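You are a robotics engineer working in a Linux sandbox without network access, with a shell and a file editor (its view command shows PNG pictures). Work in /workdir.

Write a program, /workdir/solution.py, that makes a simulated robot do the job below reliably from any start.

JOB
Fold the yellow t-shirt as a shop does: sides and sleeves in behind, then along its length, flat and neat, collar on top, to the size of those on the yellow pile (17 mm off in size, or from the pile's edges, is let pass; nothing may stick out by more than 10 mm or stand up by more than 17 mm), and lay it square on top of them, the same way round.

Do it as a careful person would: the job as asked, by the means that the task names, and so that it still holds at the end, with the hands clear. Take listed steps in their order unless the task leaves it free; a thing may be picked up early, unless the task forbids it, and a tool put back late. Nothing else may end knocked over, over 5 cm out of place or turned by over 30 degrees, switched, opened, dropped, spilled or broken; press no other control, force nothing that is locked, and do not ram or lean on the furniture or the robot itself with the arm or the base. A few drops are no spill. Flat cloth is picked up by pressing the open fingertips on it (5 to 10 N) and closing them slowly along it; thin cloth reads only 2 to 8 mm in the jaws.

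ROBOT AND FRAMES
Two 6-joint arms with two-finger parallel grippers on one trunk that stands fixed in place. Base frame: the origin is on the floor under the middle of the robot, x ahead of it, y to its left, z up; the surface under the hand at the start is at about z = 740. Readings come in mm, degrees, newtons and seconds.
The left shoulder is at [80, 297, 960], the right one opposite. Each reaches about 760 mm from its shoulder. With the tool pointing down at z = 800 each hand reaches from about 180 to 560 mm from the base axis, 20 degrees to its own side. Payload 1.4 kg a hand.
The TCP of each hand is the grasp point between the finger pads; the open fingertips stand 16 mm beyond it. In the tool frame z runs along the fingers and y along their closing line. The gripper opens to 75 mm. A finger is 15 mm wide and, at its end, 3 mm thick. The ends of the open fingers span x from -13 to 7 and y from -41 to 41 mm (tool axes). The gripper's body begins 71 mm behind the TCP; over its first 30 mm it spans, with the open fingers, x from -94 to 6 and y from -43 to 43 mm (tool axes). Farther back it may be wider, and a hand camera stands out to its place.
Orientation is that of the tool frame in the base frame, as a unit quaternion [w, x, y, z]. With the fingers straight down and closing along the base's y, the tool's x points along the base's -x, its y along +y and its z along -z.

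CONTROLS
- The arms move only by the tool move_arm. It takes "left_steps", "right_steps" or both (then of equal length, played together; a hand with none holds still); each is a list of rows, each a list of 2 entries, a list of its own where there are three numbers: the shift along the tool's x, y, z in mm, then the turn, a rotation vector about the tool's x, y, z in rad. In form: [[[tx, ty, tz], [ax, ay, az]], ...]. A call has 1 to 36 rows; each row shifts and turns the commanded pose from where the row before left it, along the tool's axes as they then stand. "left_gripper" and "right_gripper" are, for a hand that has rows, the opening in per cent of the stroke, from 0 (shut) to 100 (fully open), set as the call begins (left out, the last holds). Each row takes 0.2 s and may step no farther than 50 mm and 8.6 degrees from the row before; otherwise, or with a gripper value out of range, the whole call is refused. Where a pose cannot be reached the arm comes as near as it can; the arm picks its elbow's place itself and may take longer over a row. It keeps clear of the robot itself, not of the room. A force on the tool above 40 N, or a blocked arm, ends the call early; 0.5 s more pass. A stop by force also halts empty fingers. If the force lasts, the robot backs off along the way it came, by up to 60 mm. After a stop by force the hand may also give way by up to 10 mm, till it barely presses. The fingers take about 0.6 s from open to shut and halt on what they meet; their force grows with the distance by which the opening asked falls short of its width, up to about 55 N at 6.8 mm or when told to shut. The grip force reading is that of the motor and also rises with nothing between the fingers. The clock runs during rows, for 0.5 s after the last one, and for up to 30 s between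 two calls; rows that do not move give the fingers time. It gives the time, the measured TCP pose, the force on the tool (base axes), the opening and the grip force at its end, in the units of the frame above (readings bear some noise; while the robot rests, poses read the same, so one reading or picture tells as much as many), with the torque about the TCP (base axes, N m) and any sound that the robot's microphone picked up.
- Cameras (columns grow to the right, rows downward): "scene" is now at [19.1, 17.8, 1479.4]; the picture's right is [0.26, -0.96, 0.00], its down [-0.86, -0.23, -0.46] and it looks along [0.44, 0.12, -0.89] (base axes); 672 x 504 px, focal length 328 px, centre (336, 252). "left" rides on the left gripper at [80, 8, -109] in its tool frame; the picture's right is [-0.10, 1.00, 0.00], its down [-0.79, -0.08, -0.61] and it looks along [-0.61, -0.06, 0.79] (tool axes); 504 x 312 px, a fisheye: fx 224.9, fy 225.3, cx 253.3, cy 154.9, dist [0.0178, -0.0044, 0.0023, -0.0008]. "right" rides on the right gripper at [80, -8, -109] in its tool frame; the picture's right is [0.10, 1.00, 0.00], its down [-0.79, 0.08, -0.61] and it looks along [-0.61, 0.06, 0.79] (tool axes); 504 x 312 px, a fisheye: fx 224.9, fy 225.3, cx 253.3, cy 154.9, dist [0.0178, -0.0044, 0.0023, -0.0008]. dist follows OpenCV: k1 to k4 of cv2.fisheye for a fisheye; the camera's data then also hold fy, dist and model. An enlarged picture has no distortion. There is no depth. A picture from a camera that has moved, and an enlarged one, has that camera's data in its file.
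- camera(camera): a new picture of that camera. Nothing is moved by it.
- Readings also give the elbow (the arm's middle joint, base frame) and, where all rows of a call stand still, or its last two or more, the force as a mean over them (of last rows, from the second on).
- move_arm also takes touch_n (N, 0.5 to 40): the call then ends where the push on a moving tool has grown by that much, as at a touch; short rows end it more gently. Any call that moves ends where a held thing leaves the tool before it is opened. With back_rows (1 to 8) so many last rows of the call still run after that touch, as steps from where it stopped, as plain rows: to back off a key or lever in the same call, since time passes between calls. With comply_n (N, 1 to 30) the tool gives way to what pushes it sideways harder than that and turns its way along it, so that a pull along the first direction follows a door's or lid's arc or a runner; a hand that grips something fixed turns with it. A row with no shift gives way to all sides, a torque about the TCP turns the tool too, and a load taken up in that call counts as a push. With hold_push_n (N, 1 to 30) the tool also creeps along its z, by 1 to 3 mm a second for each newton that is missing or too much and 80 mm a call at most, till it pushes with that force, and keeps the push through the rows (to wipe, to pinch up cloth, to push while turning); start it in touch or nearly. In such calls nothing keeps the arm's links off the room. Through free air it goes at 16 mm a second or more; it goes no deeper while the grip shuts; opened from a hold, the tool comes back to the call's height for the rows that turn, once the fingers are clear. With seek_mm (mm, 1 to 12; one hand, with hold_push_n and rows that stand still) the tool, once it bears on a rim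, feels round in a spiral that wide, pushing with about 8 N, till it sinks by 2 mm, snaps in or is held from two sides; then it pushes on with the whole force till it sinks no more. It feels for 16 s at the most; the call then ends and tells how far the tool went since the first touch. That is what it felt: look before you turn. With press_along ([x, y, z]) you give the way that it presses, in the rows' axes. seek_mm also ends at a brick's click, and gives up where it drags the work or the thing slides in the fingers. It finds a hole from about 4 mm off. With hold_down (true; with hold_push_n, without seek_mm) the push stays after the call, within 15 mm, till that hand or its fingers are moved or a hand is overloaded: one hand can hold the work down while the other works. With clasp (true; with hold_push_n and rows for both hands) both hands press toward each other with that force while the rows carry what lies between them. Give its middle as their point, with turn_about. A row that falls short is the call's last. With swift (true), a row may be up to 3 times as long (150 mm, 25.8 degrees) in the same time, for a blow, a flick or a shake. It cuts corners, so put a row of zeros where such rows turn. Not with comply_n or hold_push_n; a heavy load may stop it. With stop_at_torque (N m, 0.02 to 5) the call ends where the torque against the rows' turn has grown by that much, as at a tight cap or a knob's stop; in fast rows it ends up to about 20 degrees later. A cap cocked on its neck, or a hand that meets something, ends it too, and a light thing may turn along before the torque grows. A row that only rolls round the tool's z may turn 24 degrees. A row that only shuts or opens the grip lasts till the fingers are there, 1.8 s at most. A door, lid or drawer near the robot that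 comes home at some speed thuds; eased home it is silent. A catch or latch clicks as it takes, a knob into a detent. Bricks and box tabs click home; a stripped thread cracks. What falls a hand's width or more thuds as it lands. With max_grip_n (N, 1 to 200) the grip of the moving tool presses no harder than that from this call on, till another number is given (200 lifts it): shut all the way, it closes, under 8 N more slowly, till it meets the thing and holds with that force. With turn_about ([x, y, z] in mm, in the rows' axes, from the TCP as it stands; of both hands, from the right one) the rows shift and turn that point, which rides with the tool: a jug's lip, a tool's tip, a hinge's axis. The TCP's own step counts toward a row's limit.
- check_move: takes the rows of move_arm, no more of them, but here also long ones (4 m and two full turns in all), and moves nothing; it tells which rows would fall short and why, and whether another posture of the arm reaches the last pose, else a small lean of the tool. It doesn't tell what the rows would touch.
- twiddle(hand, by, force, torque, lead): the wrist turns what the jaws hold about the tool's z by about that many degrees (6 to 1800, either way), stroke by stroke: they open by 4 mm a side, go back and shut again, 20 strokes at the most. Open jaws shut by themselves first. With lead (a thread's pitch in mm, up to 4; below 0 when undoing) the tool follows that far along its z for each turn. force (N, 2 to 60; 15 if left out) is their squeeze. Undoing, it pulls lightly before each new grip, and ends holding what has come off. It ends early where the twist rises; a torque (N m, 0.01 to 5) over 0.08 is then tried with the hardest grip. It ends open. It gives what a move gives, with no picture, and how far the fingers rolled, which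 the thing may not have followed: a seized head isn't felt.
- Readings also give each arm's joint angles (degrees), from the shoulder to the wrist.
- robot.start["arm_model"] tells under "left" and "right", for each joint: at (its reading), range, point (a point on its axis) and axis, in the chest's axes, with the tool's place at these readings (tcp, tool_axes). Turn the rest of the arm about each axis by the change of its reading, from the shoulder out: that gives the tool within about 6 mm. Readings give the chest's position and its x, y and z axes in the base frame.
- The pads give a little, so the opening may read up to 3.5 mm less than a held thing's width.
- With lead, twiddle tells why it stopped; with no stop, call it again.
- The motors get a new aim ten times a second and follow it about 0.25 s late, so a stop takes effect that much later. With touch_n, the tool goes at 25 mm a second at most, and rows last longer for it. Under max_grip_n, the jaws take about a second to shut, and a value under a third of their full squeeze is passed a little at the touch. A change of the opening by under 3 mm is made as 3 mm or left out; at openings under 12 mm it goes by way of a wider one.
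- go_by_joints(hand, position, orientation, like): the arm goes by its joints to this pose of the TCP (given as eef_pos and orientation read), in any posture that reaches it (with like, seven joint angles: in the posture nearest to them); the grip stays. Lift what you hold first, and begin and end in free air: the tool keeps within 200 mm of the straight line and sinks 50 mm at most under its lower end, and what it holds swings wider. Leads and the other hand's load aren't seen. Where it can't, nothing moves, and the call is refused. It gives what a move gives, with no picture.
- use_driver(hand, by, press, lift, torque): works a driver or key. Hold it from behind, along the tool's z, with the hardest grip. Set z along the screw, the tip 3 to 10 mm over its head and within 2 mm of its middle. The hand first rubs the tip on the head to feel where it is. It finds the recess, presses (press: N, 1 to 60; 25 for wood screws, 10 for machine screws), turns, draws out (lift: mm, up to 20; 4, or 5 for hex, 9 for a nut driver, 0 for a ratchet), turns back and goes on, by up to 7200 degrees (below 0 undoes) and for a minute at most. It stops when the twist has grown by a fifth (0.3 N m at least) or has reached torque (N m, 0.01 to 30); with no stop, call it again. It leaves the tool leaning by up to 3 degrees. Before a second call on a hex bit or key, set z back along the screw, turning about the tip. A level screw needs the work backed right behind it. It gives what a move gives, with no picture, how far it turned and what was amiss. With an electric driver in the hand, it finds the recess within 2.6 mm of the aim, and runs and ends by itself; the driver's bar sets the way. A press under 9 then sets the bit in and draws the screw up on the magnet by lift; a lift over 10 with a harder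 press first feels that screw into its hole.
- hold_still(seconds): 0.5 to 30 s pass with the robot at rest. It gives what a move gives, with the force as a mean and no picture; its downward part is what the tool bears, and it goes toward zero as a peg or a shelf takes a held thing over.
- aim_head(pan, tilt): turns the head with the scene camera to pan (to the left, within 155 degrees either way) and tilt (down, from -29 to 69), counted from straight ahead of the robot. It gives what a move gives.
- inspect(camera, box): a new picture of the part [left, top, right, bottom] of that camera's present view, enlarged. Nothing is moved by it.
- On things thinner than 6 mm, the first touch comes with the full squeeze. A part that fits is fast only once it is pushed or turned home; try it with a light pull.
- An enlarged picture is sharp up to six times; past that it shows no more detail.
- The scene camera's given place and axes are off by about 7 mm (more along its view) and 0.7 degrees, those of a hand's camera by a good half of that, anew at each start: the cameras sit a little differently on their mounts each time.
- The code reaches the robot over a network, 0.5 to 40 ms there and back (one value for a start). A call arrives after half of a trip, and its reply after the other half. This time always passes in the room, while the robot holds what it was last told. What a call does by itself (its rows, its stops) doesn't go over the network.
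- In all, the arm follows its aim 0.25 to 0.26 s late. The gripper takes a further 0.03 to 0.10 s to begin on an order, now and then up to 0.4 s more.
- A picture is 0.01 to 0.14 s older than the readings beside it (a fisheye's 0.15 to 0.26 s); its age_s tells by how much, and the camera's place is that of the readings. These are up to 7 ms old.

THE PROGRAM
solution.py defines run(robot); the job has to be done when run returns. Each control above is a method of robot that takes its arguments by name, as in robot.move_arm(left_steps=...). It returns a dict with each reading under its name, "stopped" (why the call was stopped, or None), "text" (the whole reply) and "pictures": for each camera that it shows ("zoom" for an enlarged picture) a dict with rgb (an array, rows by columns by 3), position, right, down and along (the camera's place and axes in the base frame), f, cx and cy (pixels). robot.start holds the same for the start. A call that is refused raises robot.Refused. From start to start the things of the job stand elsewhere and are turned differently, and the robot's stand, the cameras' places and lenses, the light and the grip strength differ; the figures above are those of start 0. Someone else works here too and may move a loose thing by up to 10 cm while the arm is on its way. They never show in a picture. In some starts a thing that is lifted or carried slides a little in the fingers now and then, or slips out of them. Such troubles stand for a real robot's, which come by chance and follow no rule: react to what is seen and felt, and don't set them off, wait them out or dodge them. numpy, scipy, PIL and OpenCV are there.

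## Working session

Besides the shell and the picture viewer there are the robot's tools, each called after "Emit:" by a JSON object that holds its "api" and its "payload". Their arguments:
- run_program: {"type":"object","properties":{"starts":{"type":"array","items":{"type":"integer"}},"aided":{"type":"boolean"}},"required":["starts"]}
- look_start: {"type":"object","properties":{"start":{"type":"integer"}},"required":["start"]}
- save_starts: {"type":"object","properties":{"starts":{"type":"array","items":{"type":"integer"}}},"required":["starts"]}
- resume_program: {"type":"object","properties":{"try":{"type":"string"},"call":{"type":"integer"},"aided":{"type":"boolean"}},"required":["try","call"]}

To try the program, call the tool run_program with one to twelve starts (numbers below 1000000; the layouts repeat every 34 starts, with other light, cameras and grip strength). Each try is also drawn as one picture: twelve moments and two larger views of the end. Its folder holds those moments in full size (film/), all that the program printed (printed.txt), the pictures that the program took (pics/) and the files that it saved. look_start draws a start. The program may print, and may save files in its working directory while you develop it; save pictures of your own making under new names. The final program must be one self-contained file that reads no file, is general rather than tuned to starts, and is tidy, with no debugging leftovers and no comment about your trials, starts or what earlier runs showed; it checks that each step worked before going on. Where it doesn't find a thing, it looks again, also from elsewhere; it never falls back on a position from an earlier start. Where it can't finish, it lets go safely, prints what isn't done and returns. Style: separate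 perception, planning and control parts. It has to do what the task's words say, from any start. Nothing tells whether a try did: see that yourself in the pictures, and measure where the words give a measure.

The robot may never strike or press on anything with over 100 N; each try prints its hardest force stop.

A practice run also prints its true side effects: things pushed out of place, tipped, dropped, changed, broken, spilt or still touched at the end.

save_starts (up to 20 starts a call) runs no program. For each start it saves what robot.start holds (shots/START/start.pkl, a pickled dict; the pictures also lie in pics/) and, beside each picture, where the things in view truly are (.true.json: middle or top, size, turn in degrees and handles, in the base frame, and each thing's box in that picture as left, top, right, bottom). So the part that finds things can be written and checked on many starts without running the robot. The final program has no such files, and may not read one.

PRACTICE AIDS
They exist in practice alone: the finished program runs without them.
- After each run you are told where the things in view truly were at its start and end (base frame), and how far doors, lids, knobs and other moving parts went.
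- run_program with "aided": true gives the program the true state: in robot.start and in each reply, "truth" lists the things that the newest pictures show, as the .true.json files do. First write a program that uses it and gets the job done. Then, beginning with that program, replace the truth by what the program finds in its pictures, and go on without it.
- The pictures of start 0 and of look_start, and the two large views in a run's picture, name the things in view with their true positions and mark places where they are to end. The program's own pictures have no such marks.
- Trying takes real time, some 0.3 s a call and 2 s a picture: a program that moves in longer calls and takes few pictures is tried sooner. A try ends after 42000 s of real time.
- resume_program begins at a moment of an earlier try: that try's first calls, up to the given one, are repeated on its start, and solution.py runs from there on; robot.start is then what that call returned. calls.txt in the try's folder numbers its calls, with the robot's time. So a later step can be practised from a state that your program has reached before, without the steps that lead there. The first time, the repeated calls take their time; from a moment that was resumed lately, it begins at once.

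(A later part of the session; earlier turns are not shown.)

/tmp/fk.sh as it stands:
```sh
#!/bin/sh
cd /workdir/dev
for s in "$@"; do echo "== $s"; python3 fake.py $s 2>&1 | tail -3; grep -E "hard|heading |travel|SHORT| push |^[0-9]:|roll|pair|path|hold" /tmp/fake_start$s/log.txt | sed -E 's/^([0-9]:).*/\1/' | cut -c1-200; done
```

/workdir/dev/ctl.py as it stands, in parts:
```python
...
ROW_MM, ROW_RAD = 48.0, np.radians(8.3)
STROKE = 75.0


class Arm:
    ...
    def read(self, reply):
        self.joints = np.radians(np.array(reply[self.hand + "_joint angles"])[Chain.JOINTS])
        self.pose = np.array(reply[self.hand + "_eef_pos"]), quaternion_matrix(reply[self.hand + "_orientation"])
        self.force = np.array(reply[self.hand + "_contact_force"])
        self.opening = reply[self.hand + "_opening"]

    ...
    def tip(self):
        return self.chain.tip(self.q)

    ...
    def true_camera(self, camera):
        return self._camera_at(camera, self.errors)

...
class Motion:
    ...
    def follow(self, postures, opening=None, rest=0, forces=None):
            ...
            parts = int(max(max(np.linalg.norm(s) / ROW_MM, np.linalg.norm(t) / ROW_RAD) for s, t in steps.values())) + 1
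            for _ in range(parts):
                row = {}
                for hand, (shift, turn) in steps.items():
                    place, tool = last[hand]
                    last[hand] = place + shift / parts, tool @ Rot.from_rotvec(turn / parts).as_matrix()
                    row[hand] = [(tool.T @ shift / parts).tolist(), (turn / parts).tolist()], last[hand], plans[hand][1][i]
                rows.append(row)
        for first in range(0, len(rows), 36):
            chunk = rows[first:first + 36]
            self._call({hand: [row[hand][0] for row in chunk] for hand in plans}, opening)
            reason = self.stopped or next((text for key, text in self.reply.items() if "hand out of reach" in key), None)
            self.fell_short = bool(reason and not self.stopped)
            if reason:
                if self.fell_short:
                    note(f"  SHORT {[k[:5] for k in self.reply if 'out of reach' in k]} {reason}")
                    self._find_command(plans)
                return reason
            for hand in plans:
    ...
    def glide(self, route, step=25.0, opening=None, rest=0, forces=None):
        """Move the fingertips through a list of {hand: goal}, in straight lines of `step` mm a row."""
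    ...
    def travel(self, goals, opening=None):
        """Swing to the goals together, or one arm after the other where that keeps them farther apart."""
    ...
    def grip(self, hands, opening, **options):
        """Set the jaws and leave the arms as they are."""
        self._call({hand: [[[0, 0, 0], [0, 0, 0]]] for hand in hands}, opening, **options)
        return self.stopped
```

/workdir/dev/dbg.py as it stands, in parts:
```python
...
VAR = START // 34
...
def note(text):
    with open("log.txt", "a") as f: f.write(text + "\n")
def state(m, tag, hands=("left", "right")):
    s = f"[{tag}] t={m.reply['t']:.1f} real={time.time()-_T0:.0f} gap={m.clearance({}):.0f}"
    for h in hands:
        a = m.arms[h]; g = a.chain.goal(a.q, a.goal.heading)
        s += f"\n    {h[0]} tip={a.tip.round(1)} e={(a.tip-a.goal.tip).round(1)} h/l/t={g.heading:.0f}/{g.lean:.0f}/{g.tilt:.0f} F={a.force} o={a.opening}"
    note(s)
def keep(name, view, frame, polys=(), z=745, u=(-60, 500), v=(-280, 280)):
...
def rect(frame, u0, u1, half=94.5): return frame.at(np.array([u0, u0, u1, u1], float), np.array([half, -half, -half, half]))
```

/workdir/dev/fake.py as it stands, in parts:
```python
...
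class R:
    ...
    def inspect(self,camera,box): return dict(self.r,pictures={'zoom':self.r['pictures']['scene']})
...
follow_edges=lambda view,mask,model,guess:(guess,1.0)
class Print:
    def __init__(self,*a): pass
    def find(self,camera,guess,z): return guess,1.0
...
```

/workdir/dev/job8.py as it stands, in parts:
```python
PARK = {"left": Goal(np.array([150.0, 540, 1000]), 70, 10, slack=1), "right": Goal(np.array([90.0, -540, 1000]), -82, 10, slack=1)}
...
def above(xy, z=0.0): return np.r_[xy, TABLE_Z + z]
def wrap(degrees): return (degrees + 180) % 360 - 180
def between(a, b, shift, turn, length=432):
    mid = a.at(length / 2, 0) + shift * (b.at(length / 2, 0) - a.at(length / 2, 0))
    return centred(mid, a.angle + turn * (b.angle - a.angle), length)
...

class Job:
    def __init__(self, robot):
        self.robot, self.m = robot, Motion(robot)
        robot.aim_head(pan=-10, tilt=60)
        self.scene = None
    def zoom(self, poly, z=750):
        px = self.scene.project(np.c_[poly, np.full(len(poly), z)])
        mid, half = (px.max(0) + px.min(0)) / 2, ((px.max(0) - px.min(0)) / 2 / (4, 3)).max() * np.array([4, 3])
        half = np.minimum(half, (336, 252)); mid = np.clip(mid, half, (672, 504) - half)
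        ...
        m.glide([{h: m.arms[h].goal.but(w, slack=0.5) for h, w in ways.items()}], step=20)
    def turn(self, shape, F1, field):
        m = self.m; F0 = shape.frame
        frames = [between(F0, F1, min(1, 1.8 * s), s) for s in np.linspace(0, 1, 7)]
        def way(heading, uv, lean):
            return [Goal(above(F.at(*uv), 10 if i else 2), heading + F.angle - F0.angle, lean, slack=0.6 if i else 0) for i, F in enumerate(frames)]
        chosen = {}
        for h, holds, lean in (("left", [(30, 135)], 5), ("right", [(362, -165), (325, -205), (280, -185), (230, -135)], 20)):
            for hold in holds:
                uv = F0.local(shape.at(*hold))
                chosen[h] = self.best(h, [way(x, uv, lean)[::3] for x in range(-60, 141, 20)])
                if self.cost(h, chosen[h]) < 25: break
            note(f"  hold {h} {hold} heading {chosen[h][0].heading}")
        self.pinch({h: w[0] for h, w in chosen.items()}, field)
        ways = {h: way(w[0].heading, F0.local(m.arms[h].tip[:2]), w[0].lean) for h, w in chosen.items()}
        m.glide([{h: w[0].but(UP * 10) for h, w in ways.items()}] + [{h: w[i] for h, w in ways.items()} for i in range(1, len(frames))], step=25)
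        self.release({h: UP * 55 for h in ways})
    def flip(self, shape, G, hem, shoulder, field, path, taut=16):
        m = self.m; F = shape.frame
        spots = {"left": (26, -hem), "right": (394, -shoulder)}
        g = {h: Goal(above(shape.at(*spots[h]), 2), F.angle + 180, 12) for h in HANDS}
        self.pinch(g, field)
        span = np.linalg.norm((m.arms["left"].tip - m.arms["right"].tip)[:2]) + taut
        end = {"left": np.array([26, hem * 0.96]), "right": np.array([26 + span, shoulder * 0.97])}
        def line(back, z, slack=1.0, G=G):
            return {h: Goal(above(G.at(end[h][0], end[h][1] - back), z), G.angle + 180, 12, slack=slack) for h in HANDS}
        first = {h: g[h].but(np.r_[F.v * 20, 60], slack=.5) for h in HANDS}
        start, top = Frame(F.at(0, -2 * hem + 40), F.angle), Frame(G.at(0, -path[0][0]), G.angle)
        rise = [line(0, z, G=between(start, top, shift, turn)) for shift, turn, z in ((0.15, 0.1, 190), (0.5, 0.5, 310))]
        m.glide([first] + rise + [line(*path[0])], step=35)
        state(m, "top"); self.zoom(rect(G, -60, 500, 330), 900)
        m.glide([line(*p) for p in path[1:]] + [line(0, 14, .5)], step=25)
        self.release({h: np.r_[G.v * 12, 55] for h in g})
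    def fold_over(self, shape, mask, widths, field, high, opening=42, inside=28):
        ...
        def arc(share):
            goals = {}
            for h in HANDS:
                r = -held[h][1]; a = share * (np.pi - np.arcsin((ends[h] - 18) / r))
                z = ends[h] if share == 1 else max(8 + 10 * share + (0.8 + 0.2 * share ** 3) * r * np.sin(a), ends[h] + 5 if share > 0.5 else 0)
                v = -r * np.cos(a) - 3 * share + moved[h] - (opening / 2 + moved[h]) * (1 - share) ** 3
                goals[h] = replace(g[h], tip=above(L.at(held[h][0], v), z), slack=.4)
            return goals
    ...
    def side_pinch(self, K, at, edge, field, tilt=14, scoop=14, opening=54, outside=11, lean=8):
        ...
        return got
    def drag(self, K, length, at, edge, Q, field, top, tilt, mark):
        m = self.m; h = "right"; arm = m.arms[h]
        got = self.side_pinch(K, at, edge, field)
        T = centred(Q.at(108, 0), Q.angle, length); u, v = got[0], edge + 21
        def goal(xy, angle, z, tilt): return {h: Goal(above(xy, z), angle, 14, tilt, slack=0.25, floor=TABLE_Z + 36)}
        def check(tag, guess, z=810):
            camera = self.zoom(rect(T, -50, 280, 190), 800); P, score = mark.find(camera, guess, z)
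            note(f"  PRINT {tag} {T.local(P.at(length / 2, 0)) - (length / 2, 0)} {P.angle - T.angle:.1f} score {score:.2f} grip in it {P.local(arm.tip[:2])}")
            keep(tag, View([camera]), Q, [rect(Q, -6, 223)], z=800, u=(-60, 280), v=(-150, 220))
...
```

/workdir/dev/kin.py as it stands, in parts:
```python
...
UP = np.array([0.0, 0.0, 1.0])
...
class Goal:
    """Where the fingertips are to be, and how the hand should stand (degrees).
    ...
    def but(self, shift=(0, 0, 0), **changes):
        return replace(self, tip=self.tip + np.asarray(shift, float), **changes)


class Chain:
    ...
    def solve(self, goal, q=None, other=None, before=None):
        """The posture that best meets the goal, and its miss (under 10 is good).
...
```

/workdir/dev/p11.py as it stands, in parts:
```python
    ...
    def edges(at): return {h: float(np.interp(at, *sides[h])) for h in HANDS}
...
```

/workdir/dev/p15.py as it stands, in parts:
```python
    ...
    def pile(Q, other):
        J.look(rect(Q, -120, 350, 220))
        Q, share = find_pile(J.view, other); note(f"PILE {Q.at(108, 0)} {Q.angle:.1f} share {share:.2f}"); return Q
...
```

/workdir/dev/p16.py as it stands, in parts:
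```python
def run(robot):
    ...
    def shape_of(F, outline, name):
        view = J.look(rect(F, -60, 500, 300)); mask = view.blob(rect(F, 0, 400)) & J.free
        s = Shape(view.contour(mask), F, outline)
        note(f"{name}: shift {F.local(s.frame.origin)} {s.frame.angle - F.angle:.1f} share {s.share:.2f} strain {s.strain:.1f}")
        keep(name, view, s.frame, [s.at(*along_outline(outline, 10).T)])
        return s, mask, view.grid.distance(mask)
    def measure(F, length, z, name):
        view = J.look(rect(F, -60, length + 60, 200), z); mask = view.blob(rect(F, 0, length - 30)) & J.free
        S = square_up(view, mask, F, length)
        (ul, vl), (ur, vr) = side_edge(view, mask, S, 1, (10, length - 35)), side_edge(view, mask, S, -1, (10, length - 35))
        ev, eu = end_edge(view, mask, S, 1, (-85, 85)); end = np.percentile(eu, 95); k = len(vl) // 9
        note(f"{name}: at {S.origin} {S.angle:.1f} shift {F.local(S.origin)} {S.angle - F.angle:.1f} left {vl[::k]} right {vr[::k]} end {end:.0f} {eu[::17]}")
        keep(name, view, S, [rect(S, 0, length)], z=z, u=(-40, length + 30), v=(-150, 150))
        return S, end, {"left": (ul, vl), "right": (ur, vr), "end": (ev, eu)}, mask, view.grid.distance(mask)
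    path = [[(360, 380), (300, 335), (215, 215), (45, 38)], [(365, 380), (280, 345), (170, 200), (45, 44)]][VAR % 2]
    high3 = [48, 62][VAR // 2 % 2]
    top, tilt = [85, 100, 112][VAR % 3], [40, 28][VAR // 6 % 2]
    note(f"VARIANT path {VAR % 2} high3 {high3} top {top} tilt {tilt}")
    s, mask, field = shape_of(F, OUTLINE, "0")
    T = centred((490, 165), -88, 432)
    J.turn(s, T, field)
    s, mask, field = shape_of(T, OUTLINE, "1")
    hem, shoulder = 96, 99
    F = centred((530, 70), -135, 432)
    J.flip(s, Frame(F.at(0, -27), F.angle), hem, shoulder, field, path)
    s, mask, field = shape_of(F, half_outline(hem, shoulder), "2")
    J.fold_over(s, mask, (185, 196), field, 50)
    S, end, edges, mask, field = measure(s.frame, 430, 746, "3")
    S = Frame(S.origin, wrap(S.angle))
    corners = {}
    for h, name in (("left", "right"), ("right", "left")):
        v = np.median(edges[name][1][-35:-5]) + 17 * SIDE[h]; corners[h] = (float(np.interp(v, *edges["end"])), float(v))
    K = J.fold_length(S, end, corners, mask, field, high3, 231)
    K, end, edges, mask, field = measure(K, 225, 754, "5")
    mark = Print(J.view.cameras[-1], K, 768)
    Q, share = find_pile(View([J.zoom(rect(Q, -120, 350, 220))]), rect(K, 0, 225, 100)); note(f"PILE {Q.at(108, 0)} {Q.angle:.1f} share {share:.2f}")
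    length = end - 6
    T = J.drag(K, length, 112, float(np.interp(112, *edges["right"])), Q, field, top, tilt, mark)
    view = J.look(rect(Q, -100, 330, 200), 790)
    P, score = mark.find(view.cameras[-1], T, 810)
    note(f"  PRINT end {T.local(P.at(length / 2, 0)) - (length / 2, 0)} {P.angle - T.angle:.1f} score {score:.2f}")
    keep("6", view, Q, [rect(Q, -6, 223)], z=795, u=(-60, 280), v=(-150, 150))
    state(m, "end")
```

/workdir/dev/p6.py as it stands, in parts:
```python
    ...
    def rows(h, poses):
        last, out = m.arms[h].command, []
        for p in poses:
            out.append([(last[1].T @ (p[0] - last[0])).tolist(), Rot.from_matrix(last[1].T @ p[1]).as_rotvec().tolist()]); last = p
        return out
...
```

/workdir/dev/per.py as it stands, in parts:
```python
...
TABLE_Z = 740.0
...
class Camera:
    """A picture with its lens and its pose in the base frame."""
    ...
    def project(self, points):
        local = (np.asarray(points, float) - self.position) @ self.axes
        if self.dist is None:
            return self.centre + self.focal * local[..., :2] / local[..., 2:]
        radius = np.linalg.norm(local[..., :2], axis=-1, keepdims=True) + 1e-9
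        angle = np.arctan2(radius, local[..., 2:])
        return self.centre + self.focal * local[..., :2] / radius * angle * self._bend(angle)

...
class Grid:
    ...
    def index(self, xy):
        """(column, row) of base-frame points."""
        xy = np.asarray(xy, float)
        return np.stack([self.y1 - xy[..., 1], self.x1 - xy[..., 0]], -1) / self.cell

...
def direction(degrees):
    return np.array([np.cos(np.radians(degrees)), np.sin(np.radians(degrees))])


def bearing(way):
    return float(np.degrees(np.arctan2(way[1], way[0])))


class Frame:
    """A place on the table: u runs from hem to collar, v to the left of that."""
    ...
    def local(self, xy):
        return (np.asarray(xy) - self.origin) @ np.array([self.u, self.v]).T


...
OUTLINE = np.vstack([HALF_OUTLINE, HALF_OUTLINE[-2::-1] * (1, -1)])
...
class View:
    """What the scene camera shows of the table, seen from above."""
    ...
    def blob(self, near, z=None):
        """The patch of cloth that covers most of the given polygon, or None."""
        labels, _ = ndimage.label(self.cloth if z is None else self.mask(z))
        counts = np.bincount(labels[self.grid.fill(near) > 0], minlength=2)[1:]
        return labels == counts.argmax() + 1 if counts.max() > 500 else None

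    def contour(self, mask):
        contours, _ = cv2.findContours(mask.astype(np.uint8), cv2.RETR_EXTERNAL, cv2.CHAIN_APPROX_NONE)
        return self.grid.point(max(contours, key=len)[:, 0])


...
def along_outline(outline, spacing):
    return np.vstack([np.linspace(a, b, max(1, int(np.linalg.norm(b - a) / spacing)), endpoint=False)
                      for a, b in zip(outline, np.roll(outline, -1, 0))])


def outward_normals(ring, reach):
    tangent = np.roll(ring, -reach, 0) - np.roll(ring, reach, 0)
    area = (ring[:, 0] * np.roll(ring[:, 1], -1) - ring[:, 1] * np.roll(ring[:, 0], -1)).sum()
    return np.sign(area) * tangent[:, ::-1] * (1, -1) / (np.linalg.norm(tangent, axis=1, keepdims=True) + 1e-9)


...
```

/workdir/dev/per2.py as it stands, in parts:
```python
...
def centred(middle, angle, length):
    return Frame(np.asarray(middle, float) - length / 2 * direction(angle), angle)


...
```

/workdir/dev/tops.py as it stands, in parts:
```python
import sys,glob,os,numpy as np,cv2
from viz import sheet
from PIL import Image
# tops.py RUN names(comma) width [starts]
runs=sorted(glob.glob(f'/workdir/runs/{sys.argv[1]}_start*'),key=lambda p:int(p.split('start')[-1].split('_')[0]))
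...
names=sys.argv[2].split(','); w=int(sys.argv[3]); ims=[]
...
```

```bash
cd /workdir/dev; cp job8.py job9.py; cp p16.py p17.py; python - <<'E'
import re
s=open('ctl.py').read()
s=s.replace("""        for first in range(0, len(rows), 36):
            chunk = rows[first:first + 36]
""","""        calls = -(-len(rows) // CALL_ROWS)
        for i in range(calls):
            chunk = rows[i * len(rows) // calls:(i + 1) * len(rows) // calls]
""").replace("STROKE = 75.0\n","CALL_ROWS = 13\nSTROKE = 75.0\n")
open('ctl.py','w').write(s)
s=open('job9.py').read()
s=s.replace("""    def turn(self, shape, F1, field):
        m = self.m; F0 = shape.frame
        frames = [between(F0, F1, min(1, 1.8 * s), s) for s in np.linspace(0, 1, 7)]
""","""    def turn(self, shape, F1, field, pile, lift):
        m = self.m; F0 = shape.frame
        frames = turning_frames(F0, F1, pile); note(f"  middles {[F.at(216, 0).round().tolist() for F in frames]}")
""").replace("10 if i else 2","lift if i else 2").replace("w[0].but(UP * 10)","w[0].but(UP * lift)")
s=s.replace("class Job:","""def turning_frames(start, end, pile, count=6, diagonal=-42.0):
    \"\"\"The shirt's places while it is turned: it is shifted mostly along the held diagonal, and keeps off the pile.\"\"\"
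    angles = np.linspace(start.angle, end.angle, count + 1)
    ease = [np.outer(direction(a), direction(a)) + 0.12 * np.eye(2) for a in (angles[1:] + angles[:-1]) / 2 + diagonal]
    middles = np.tile(start.at(216, 0), (count + 1, 1))
    first, rim = 0, along_outline(pile, 10)
    while first < count:
        pull = np.linalg.solve(sum(ease[first:]), end.at(216, 0) - middles[first])
        middles[first + 1] = middles[first] + ease[first] @ pull
        first += 1
        for _ in range(20 * (first < count)):
            if cKDTree(rim).query(centred(middles[first], angles[first], 432).at(*along_outline(OUTLINE, 10).T))[0].min() > 30: break
            middles[first, 1] += 6
    return [centred(middle, angle, 432) for middle, angle in zip(middles, angles)]
def arc_frame(start, end, share):
    \"\"\"The frame that far along the one steady curve which leads from start to end.\"\"\"
    turn = np.radians(wrap(end.angle - start.angle)); chord = end.origin - start.origin
    scale = share * np.sinc(share * turn / 2 / np.pi) / np.sinc(turn / 2 / np.pi)
    return Frame(start.origin + scale * np.linalg.norm(chord) * direction(bearing(chord) + np.degrees(turn) * (share - 1) / 2), start.angle + share * np.degrees(turn))
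def pull_point(start, end, v, middle=112.0):
    \"\"\"Where along the line v the folded shirt has to be pulled to follow that curve.\"\"\"
    turn = wrap(end.angle - start.angle); chord = end.at(middle, 0) - start.at(middle, 0)
    way = direction(bearing(chord) - start.angle - turn / 2); lever = 80 ** 2 * np.radians(turn) / np.linalg.norm(chord)
    return float(np.clip(middle + lever * way[1] + (v + lever * way[0]) * way[0] / way[1], 45, 160))

class Job:""")
s=s.replace("""state(m, "top"); self.zoom(rect(G, -60, 500, 330), 900)""","""state(m, "top")""")
s=s.replace("r = -held[h][1]; a =","r = max(-held[h][1], 35); a =")
i=s.index("    def drag(self")
s=s[:i]+'''    def drag(self, K, length, edges, Q, mask, field, top, tilt, mark):
        m = self.m; h = "right"; arm = m.arms[h]
        ring = K.local(self.view.contour(mask)); model = np.c_[ring, outward_normals(ring, 5)][ring[:, 1] > 35][::2]
        T = centred(Q.at(110, 0), Q.angle, length)
        at = pull_point(K, T, -60); edge = float(np.interp(at, *edges["right"]))
        got = self.side_pinch(K, at, edge, field)
        u, v = got[0], edge + 43
        def goal(F, z, tilt): return {h: Goal(above(F.at(u, v), z), F.angle, 14, tilt, slack=0.25, floor=TABLE_Z + 36)}
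        def check(tag, guess, z=810):
            camera = self.zoom(rect(T, -50, 280, 190), 800); P, score = mark.find(camera, guess, z)
            note(f"  PRINT {tag} {T.local(P.at(length / 2, 0)) - (length / 2, 0)} {P.angle - T.angle:.1f} score {score:.2f} grip in it {P.local(arm.tip[:2])}")
            keep(tag, View([camera]), Q, [rect(Q, -6, 223)], z=800, u=(-60, 280), v=(-150, 220))
            return P, score
        span = np.linalg.norm(T.at(u, v) - K.at(u, v)); note(f"  drag at {at:.0f} got {u:.0f} span {span:.0f} turn {T.angle - K.angle:.0f}")
        def place(left, end=T): return arc_frame(K, end, 1 - left / span)
        def height(left): return min(top, 30 + 1.0 * (span - left), np.interp(left, (0, 12, 26, 45), (60, 76, 96, top)))
        def route(a, b): return [goal(place(left), height(left), np.interp(left, (20, 60), (tilt, 25))) for left in np.linspace(a, b, int((a - b) / 21) + 2)]
        m.glide([{h: arm.goal.but(UP * 26, tilt=20)}] + route(span - 5, 190), step=30); state(m, "over", [h])
        guess = place(190 - 35); view = View([self.zoom(rect(guess, -70, 300, 230))], 750)
        found = view.blob(rect(guess, 20, 200, 60))
        if found is not None:
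            H, share = follow_edges(view, found, model, guess, 30, 12)
            note(f"  TRAIL {guess.local(H.at(112, 0)) - (112, 0)} {H.angle - guess.angle:.1f} share {share:.2f}")
            keep("a", view, guess, [H.at(*model[:, :2].T)[i:i + 1] for i in range(0, len(model), 2)], z=750, u=(-60, 280), v=(-220, 150))
        m.glide(route(190, 45)[1:], step=30); state(m, "high", [h])
        check("b", place(35), 822)
        m.glide([goal(place(left), height(left), tilt) for left in (26, 12)], step=25); state(m, "near", [h])
        P, score = check("c", place(12), 813)
        if score < 0.55: P = place(12)
        miss = T.local(P.at(length / 2, 0)) - (length / 2, 0)
        shift = -T.u * np.clip(miss[0], -12, 12) * 0.7 - T.v * np.clip(miss[1], 0, 35)
        m.glide([{h: replace(arm.goal, tip=above(arm.goal.tip[:2] + shift, 58))}], step=12); state(m, "laid", [h])
        check("d", T)
        m.grip([h], 30)
        m.glide([{h: arm.goal.but(np.r_[-T.v * out, up])} for out, up in ((10, 25), (48, 80))], step=18)
        return T
    def survey(self, P, z, name):
        m = self.m; arm = m.arms["right"]; shots = []
        for dv in (45, -45):
            m.travel({"right": Goal(above(P.at(95, dv), z + 125), P.angle, -8, slack=0.6)}, 75)
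            camera = Camera(self.robot.camera(camera="right")["pictures"]["right"])
            px = arm.true_camera(camera).project(np.c_[along_outline(rect(P, -25, 255, 125), 20), np.full(len(along_outline(rect(P, -25, 255, 125), 20)), TABLE_Z + z)])
            box = [int(x) for x in np.r_[np.maximum(px.min(0), 0), np.minimum(px.max(0), (504, 312))]]
            try: r = self.robot.inspect(camera="right", box=box)
            except self.robot.Refused as e: note(f"  survey refused {e}"); continue
            c = arm.true_camera(Camera(r["pictures"]["zoom"])); shots.append(dict(c.__dict__))
        pickle.dump((P.origin, P.angle, z, shots), open(f"survey_{name}.pkl", "wb"))
'''
open('job9.py','w').write(s)
s=open('p17.py').read()
i=s.index("    path = [["); j=s.index("    s, mask, field = shape_of(F, OUTLINE")
s=s[:i]+'''    path = [(360, 380), (300, 335), (215, 215), (45, 38)]
    lift, high3 = [10, 6][VAR % 2], 55
    top, tilt = [100, 112][VAR // 2 % 2], [40, 28][VAR // 6 % 2]
    note(f"VARIANT lift {lift} top {top} tilt {tilt}")
'''+s[j:]
s=s.replace("T = centred((490, 165), -88, 432)","T = centred((np.clip(F.at(216, 0)[0], 470, 490), 165), -84, 432)").replace("J.turn(s, T, field)","J.turn(s, T, field, rect(Q, -6, 223), lift)")
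s=s.replace("(185, 196)","(179, 183)").replace("high3, 231)","high3, 238)")
s=s.replace("""    length = end - 6
    T = J.drag(K, length, 112, float(np.interp(112, *edges["right"])), Q, field, top, tilt, mark)
""","""    length = end
    J.survey(K, 20, "5")
    T = J.drag(K, length, edges, Q, mask, field, top, tilt, mark)
""").replace("""    state(m, "end")""","""    J.survey(T, 62, "6"); m.travel(PARK)
    state(m, "end")""")
s=s.replace("""    mark = Print(J.view.cameras[-1], K, 768)
""","""    mark = Print(J.view.cameras[-1], K, 768)
""")
open('p17.py','w').write(s)
E
sed -i 's/"hard|heading |travel/"hard|middles|drag at|heading |travel/' /tmp/fk.sh
sed -i 's/def __init__(self,\*a): pass/def __init__(self,*a): pass/; s/^follow_edges=.*/follow_edges=lambda view,mask,model,guess,*a:(guess,1.0)/' fake.py
./mk.sh per2.py per3.py job9.py p17.py; time /tmp/fk.sh 14 10 20 5 7 0
```

```text
== 14
t 137.49999999999994
0:
  middles [[464.0, 13.0], [454.0, 34.0], [448.0, 58.0], [446.0, 86.0], [449.0, 114.0], [458.0, 141.0], [470.0, 165.0]]
  hold left (30, 135) heading -19.999999999999996
  hold right (362, -165) heading 20.0
1:
2:
3:
5:
  drag at 78 got 62 span 399 turn -17
== 10
t 140.89999999999998
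0:
  middles [[437.0, 80.0], [441.0, 81.0], [442.0, 105.0], [444.0, 148.0], [449.0, 144.0], [456.0, 150.0], [470.0, 165.0]]
  hold left (30, 135) heading 60.0
  hold right (362, -165) heading 40.0
1:
2:
3:
5:
  drag at 49 got 34 span 340 turn 10
== 20
t 142.0
0:
  middles [[512.0, 38.0], [499.0, 50.0], [487.0, 68.0], [479.0, 92.0], [476.0, 118.0], [481.0, 144.0], [490.0, 165.0]]
  hold left (30, 135) heading 0.0
  hold right (362, -165) heading 40.0
1:
2:
3:
5:
  drag at 137 got 120 span 382 turn -36
== 5
t 139.69999999999993
0:
  middles [[428.0, -62.0], [436.0, -58.0], [431.0, -42.0], [423.0, -7.0], [423.0, 44.0], [437.0, 105.0], [470.0, 165.0]]
  hold left (30, 135) heading 60.0
  hold right (362, -165) heading 40.0
1:
2:
3:
5:
  drag at 113 got 96 span 543 turn -38
== 7
t 136.7
0:
  middles [[427.0, 1.0], [431.0, 4.0], [430.0, 18.0], [428.0, 44.0], [431.0, 80.0], [445.0, 122.0], [470.0, 165.0]]
  hold left (30, 135) heading 60.0
  hold right (362, -165) heading 40.0
1:
2:
3:
5:
  drag at 111 got 94 span 433 turn -47
== 0
t 142.39999999999995
0:
  middles [[467.0, 153.0], [467.0, 154.0], [467.0, 155.0], [467.0, 157.0], [467.0, 159.0], [468.0, 162.0], [470.0, 165.0]]
  hold left (30, 135) heading -20.0
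  hold right (362, -165) heading 20.0
1:
2:
3:
5:
  drag at 79 got 63 span 398 turn 0
real	0m40.424s
user	0m40.183s
sys	0m2.080s
```

Emit:
{"api": "run_program", "payload": {"starts": [10,54,73,109,136,184,220,264,302,317,364,405], "aided": true}}

```text
start 10: the program ran to its end; ended at 184 s after 131 calls; force stops 0; side effects: none; picture: runs/024_start10/film.png
truly, at the start (base frame, mm): yellow t-shirt middle [444.0, 75.0, 742.0], its own corners (two of the hem, then the upper outer ends) [[222.0, 253.0, 742.0], [204.0, -79.0, 742.0], [545.0, -183.0, 743.0], [572.0, 321.0, 743.0]], the middle of its top edge [647.0, 64.0, 742.0], 100% lying open; folded yellow t-shirt middle [317.0, -292.0, 771.0], turned -60.0 degrees; folded yellow t-shirt middle [323.0, -287.0, 750.0], turned -63.0 degrees
truly, at the end (base frame, mm): yellow t-shirt middle [308.0, -285.0, 795.0], its own corners (two of the hem, then the upper outer ends) [[308.0, -172.0, 785.0], [351.0, -259.0, 803.0], [332.0, -215.0, 799.0], [336.0, -231.0, 787.0]], the middle of its top edge [403.0, -214.0, 783.0], 30% lying open; folded yellow t-shirt middle [317.0, -292.0, 771.0], turned -60.0 degrees; folded yellow t-shirt middle [323.0, -287.0, 750.0], turned -63.0 degrees

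start 54: the program ran to its end; ended at 184 s after 130 calls; force stops 0; side effects: none; picture: runs/024_start54/film.png
truly, at the start (base frame, mm): yellow t-shirt middle [522.0, 41.0, 742.0], its own corners (two of the hem, then the upper outer ends) [[256.0, 145.0, 742.0], [339.0, -178.0, 742.0], [695.0, -176.0, 743.0], [571.0, 313.0, 743.0]], the middle of its top edge [719.0, 91.0, 742.0], 100% lying open; folded yellow t-shirt middle [526.0, -349.0, 771.0], turned -106.0 degrees; folded yellow t-shirt middle [536.0, -349.0, 750.0], turned -109.0 degrees
truly, at the end (base frame, mm): yellow t-shirt middle [530.0, -321.0, 798.0], its own corners (two of the hem, then the upper outer ends) [[621.0, -315.0, 792.0], [599.0, -376.0, 796.0], [574.0, -293.0, 810.0], [548.0, -295.0, 799.0]], the middle of its top edge [610.0, -380.0, 784.0], 24% lying open

start 73: the program ran to its end; ended at 181 s after 124 calls; force stops 0; side effects: none; picture: runs/024_start73/film.png
truly, at the start (base frame, mm): yellow t-shirt middle [453.0, -51.0, 742.0], its own corners (two of the hem, then the upper outer ends) [[182.0, 38.0, 742.0], [282.0, -280.0, 742.0], [637.0, -257.0, 742.0], [486.0, 224.0, 743.0]], the middle of its top edge [646.0, 10.0, 742.0], 100% lying open; folded yellow t-shirt middle [370.0, -526.0, 771.0], turned -108.0 degrees; folded yellow t-shirt middle [379.0, -524.0, 750.0], turned -110.0 degrees
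truly, at the end (base frame, mm): yellow t-shirt middle [390.0, -513.0, 796.0], its own corners (two of the hem, then the upper outer ends) [[460.0, -506.0, 793.0], [426.0, -573.0, 800.0], [460.0, -497.0, 805.0], [434.0, -506.0, 789.0]], the middle of its top edge [474.0, -577.0, 782.0], 27% lying open; folded yellow t-shirt middle [370.0, -526.0, 771.0], turned -108.0 degrees; folded yellow t-shirt middle [379.0, -524.0, 750.0], turned -110.0 degrees

start 109: the program ran to its end; ended at 186 s after 141 calls; force stops 0; side effects: none; picture: runs/024_start109/film.png
truly, at the start (base frame, mm): yellow t-shirt middle [435.0, -7.0, 742.0], its own corners (two of the hem, then the upper outer ends) [[192.0, 143.0, 742.0], [216.0, -190.0, 742.0], [568.0, -250.0, 743.0], [531.0, 253.0, 743.0]], the middle of its top edge [637.0, 8.0, 742.0], 100% lying open; folded yellow t-shirt middle [309.0, -401.0, 771.0], turned -117.0 degrees; folded yellow t-shirt middle [317.0, -397.0, 750.0], turned -120.0 degrees
truly, at the end (base frame, mm): yellow t-shirt middle [325.0, -373.0, 793.0], its own corners (two of the hem, then the upper outer ends) [[400.0, -364.0, 792.0], [361.0, -430.0, 788.0], [352.0, -440.0, 794.0], [376.0, -320.0, 790.0]], the middle of its top edge [423.0, -442.0, 776.0], 29% lying open; folded yellow t-shirt middle [309.0, -401.0, 771.0], turned -117.0 degrees; folded yellow t-shirt middle [317.0, -397.0, 750.0], turned -120.0 degrees

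start 136: the program ran to its end; ended at 178 s after 127 calls; force stops 0; side effects: none; picture: runs/024_start136/film.png
truly, at the start (base frame, mm): yellow t-shirt middle [487.0, 160.0, 742.0], its own corners (two of the hem, then the upper outer ends) [[270.0, 345.0, 742.0], [243.0, 13.0, 742.0], [581.0, -100.0, 743.0], [622.0, 403.0, 743.0]], the middle of its top edge [689.0, 144.0, 742.0], 100% lying open; folded yellow t-shirt middle [367.0, -370.0, 771.0], turned -70.0 degrees; folded yellow t-shirt middle [375.0, -361.0, 750.0], turned -72.0 degrees
truly, at the end (base frame, mm): yellow t-shirt middle [365.0, -343.0, 795.0], its own corners (two of the hem, then the upper outer ends) [[433.0, -280.0, 791.0], [434.0, -343.0, 795.0], [405.0, -292.0, 805.0], [344.0, -285.0, 791.0]], the middle of its top edge [466.0, -298.0, 770.0], 28% lying open; folded yellow t-shirt middle [367.0, -372.0, 771.0], turned -69.0 degrees; folded yellow t-shirt middle [375.0, -361.0, 750.0], turned -72.0 degrees

start 184: the program ran to its end; ended at 200 s after 141 calls; force stops 0; side effects: none; picture: runs/024_start184/film.png
truly, at the start (base frame, mm): yellow t-shirt middle [483.0, 10.0, 742.0], its own corners (two of the hem, then the upper outer ends) [[292.0, 222.0, 742.0], [221.0, -104.0, 742.0], [541.0, -261.0, 743.0], [649.0, 232.0, 743.0]], the middle of its top edge [681.0, -34.0, 742.0], 100% lying open; folded yellow t-shirt middle [275.0, -351.0, 771.0], turned -87.0 degrees; folded yellow t-shirt middle [285.0, -346.0, 750.0], turned -90.0 degrees
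truly, at the end (base frame, mm): yellow t-shirt middle [286.0, -351.0, 792.0], its own corners (two of the hem, then the upper outer ends) [[382.0, -319.0, 790.0], [355.0, -386.0, 794.0], [316.0, -376.0, 786.0], [283.0, -174.0, 754.0]], the middle of its top edge [395.0, -373.0, 771.0], 34% lying open; folded yellow t-shirt middle [275.0, -351.0, 771.0], turned -87.0 degrees; folded yellow t-shirt middle [285.0, -346.0, 750.0], turned -90.0 degrees

start 220: the program ran to its end; ended at 188 s after 133 calls; force stops 0; side effects: none; picture: runs/024_start220/film.png
truly, at the start (base frame, mm): yellow t-shirt middle [495.0, -30.0, 742.0], its own corners (two of the hem, then the upper outer ends) [[218.0, 41.0, 742.0], [340.0, -269.0, 742.0], [694.0, -223.0, 743.0], [509.0, 247.0, 743.0]], the middle of its top edge [684.0, 44.0, 742.0], 100% lying open; folded yellow t-shirt middle [478.0, -476.0, 771.0], turned -76.0 degrees; folded yellow t-shirt middle [488.0, -463.0, 750.0], turned -78.0 degrees
truly, at the end (base frame, mm): yellow t-shirt middle [497.0, -479.0, 797.0], its own corners (two of the hem, then the upper outer ends) [[569.0, -440.0, 790.0], [570.0, -509.0, 790.0], [518.0, -424.0, 808.0], [555.0, -462.0, 793.0]], the middle of its top edge [604.0, -502.0, 780.0], 26% lying open

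start 264: the program ran to its end; ended at 179 s after 126 calls; force stops 0; side effects: none; picture: runs/024_start264/film.png
truly, at the start (base frame, mm): yellow t-shirt middle [425.0, 43.0, 742.0], its own corners (two of the hem, then the upper outer ends) [[193.0, 208.0, 742.0], [194.0, -125.0, 742.0], [541.0, -209.0, 743.0], [539.0, 296.0, 743.0]], the middle of its top edge [628.0, 44.0, 742.0], 100% lying open; folded yellow t-shirt middle [308.0, -332.0, 771.0], turned -76.0 degrees; folded yellow t-shirt middle [318.0, -320.0, 750.0], turned -79.0 degrees
truly, at the end (base frame, mm): yellow t-shirt middle [300.0, -318.0, 800.0], its own corners (two of the hem, then the upper outer ends) [[377.0, -252.0, 792.0], [382.0, -313.0, 801.0], [325.0, -264.0, 812.0], [281.0, -273.0, 799.0]], the middle of its top edge [403.0, -293.0, 789.0], 25% lying open; folded yellow t-shirt middle [308.0, -332.0, 771.0], turned -76.0 degrees; folded yellow t-shirt middle [318.0, -320.0, 750.0], turned -79.0 degrees

start 302: the program ran to its end; ended at 175 s after 124 calls; force stops 0; side effects: none; picture: runs/024_start302/film.png
truly, at the start (base frame, mm): yellow t-shirt middle [510.0, 132.0, 742.0], its own corners (two of the hem, then the upper outer ends) [[265.0, 277.0, 742.0], [294.0, -54.0, 742.0], [646.0, -110.0, 743.0], [602.0, 393.0, 743.0]], the middle of its top edge [712.0, 149.0, 742.0], 100% lying open; folded yellow t-shirt middle [484.0, -344.0, 771.0], turned -110.0 degrees; folded yellow t-shirt middle [493.0, -341.0, 750.0], turned -113.0 degrees
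truly, at the end (base frame, mm): yellow t-shirt middle [479.0, -327.0, 796.0], its own corners (two of the hem, then the upper outer ends) [[559.0, -337.0, 791.0], [536.0, -366.0, 793.0], [532.0, -319.0, 808.0], [512.0, -242.0, 783.0]], the middle of its top edge [579.0, -367.0, 783.0], 25% lying open

start 317: the program ran to its end; ended at 201 s after 138 calls; force stops 0; side effects: none; picture: runs/024_start317/film.png
truly, at the start (base frame, mm): yellow t-shirt middle [481.0, 33.0, 742.0], its own corners (two of the hem, then the upper outer ends) [[203.0, 99.0, 742.0], [330.0, -209.0, 742.0], [683.0, -156.0, 743.0], [490.0, 310.0, 743.0]], the middle of its top edge [668.0, 111.0, 742.0], 100% lying open; folded yellow t-shirt middle [409.0, -442.0, 771.0], turned -107.0 degrees; folded yellow t-shirt middle [418.0, -441.0, 750.0], turned -109.0 degrees
truly, at the end (base frame, mm): yellow t-shirt middle [403.0, -402.0, 780.0], its own corners (two of the hem, then the upper outer ends) [[366.0, -184.0, 742.0], [495.0, -354.0, 776.0], [439.0, -452.0, 800.0], [444.0, -275.0, 755.0]], the middle of its top edge [484.0, -506.0, 783.0], 43% lying open; folded yellow t-shirt middle [409.0, -442.0, 771.0], turned -107.0 degrees; folded yellow t-shirt middle [418.0, -441.0, 750.0], turned -109.0 degrees

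start 364: the program ran to its end; ended at 181 s after 128 calls; force stops 0; side effects: none; picture: runs/024_start364/film.png
truly, at the start (base frame, mm): yellow t-shirt middle [518.0, 116.0, 742.0], its own corners (two of the hem, then the upper outer ends) [[264.0, 246.0, 742.0], [314.0, -84.0, 742.0], [670.0, -116.0, 743.0], [593.0, 383.0, 743.0]], the middle of its top edge [719.0, 147.0, 742.0], 100% lying open
truly, at the end (base frame, mm): yellow t-shirt middle [532.0, -395.0, 798.0], its own corners (two of the hem, then the upper outer ends) [[624.0, -371.0, 794.0], [584.0, -445.0, 795.0], [607.0, -395.0, 795.0], [552.0, -318.0, 781.0]], the middle of its top edge [637.0, -430.0, 783.0], 26% lying open

start 405: the program ran to its end; ended at 206 s after 149 calls; force stops 0; side effects: none; picture: runs/024_start405/film.png
truly, at the start (base frame, mm): yellow t-shirt middle [469.0, 13.0, 742.0], its own corners (two of the hem, then the upper outer ends) [[221.0, 153.0, 742.0], [257.0, -178.0, 742.0], [611.0, -226.0, 743.0], [555.0, 276.0, 743.0]], the middle of its top edge [671.0, 35.0, 742.0], 100% lying open; folded yellow t-shirt middle [364.0, -473.0, 771.0], turned -64.0 degrees; folded yellow t-shirt middle [371.0, -467.0, 750.0], turned -67.0 degrees
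truly, at the end (base frame, mm): yellow t-shirt middle [374.0, -441.0, 786.0], its own corners (two of the hem, then the upper outer ends) [[400.0, -330.0, 769.0], [454.0, -317.0, 746.0], [434.0, -476.0, 787.0], [339.0, -333.0, 770.0]], the middle of its top edge [447.0, -529.0, 799.0], 36% lying open; folded yellow t-shirt middle [364.0, -473.0, 771.0], turned -64.0 degrees; folded yellow t-shirt middle [371.0, -467.0, 750.0], turned -67.0 degrees
```

```bash
cd /workdir/dev; python tops.py 024 5,a,c,6 212
```

```text
(no output)
```

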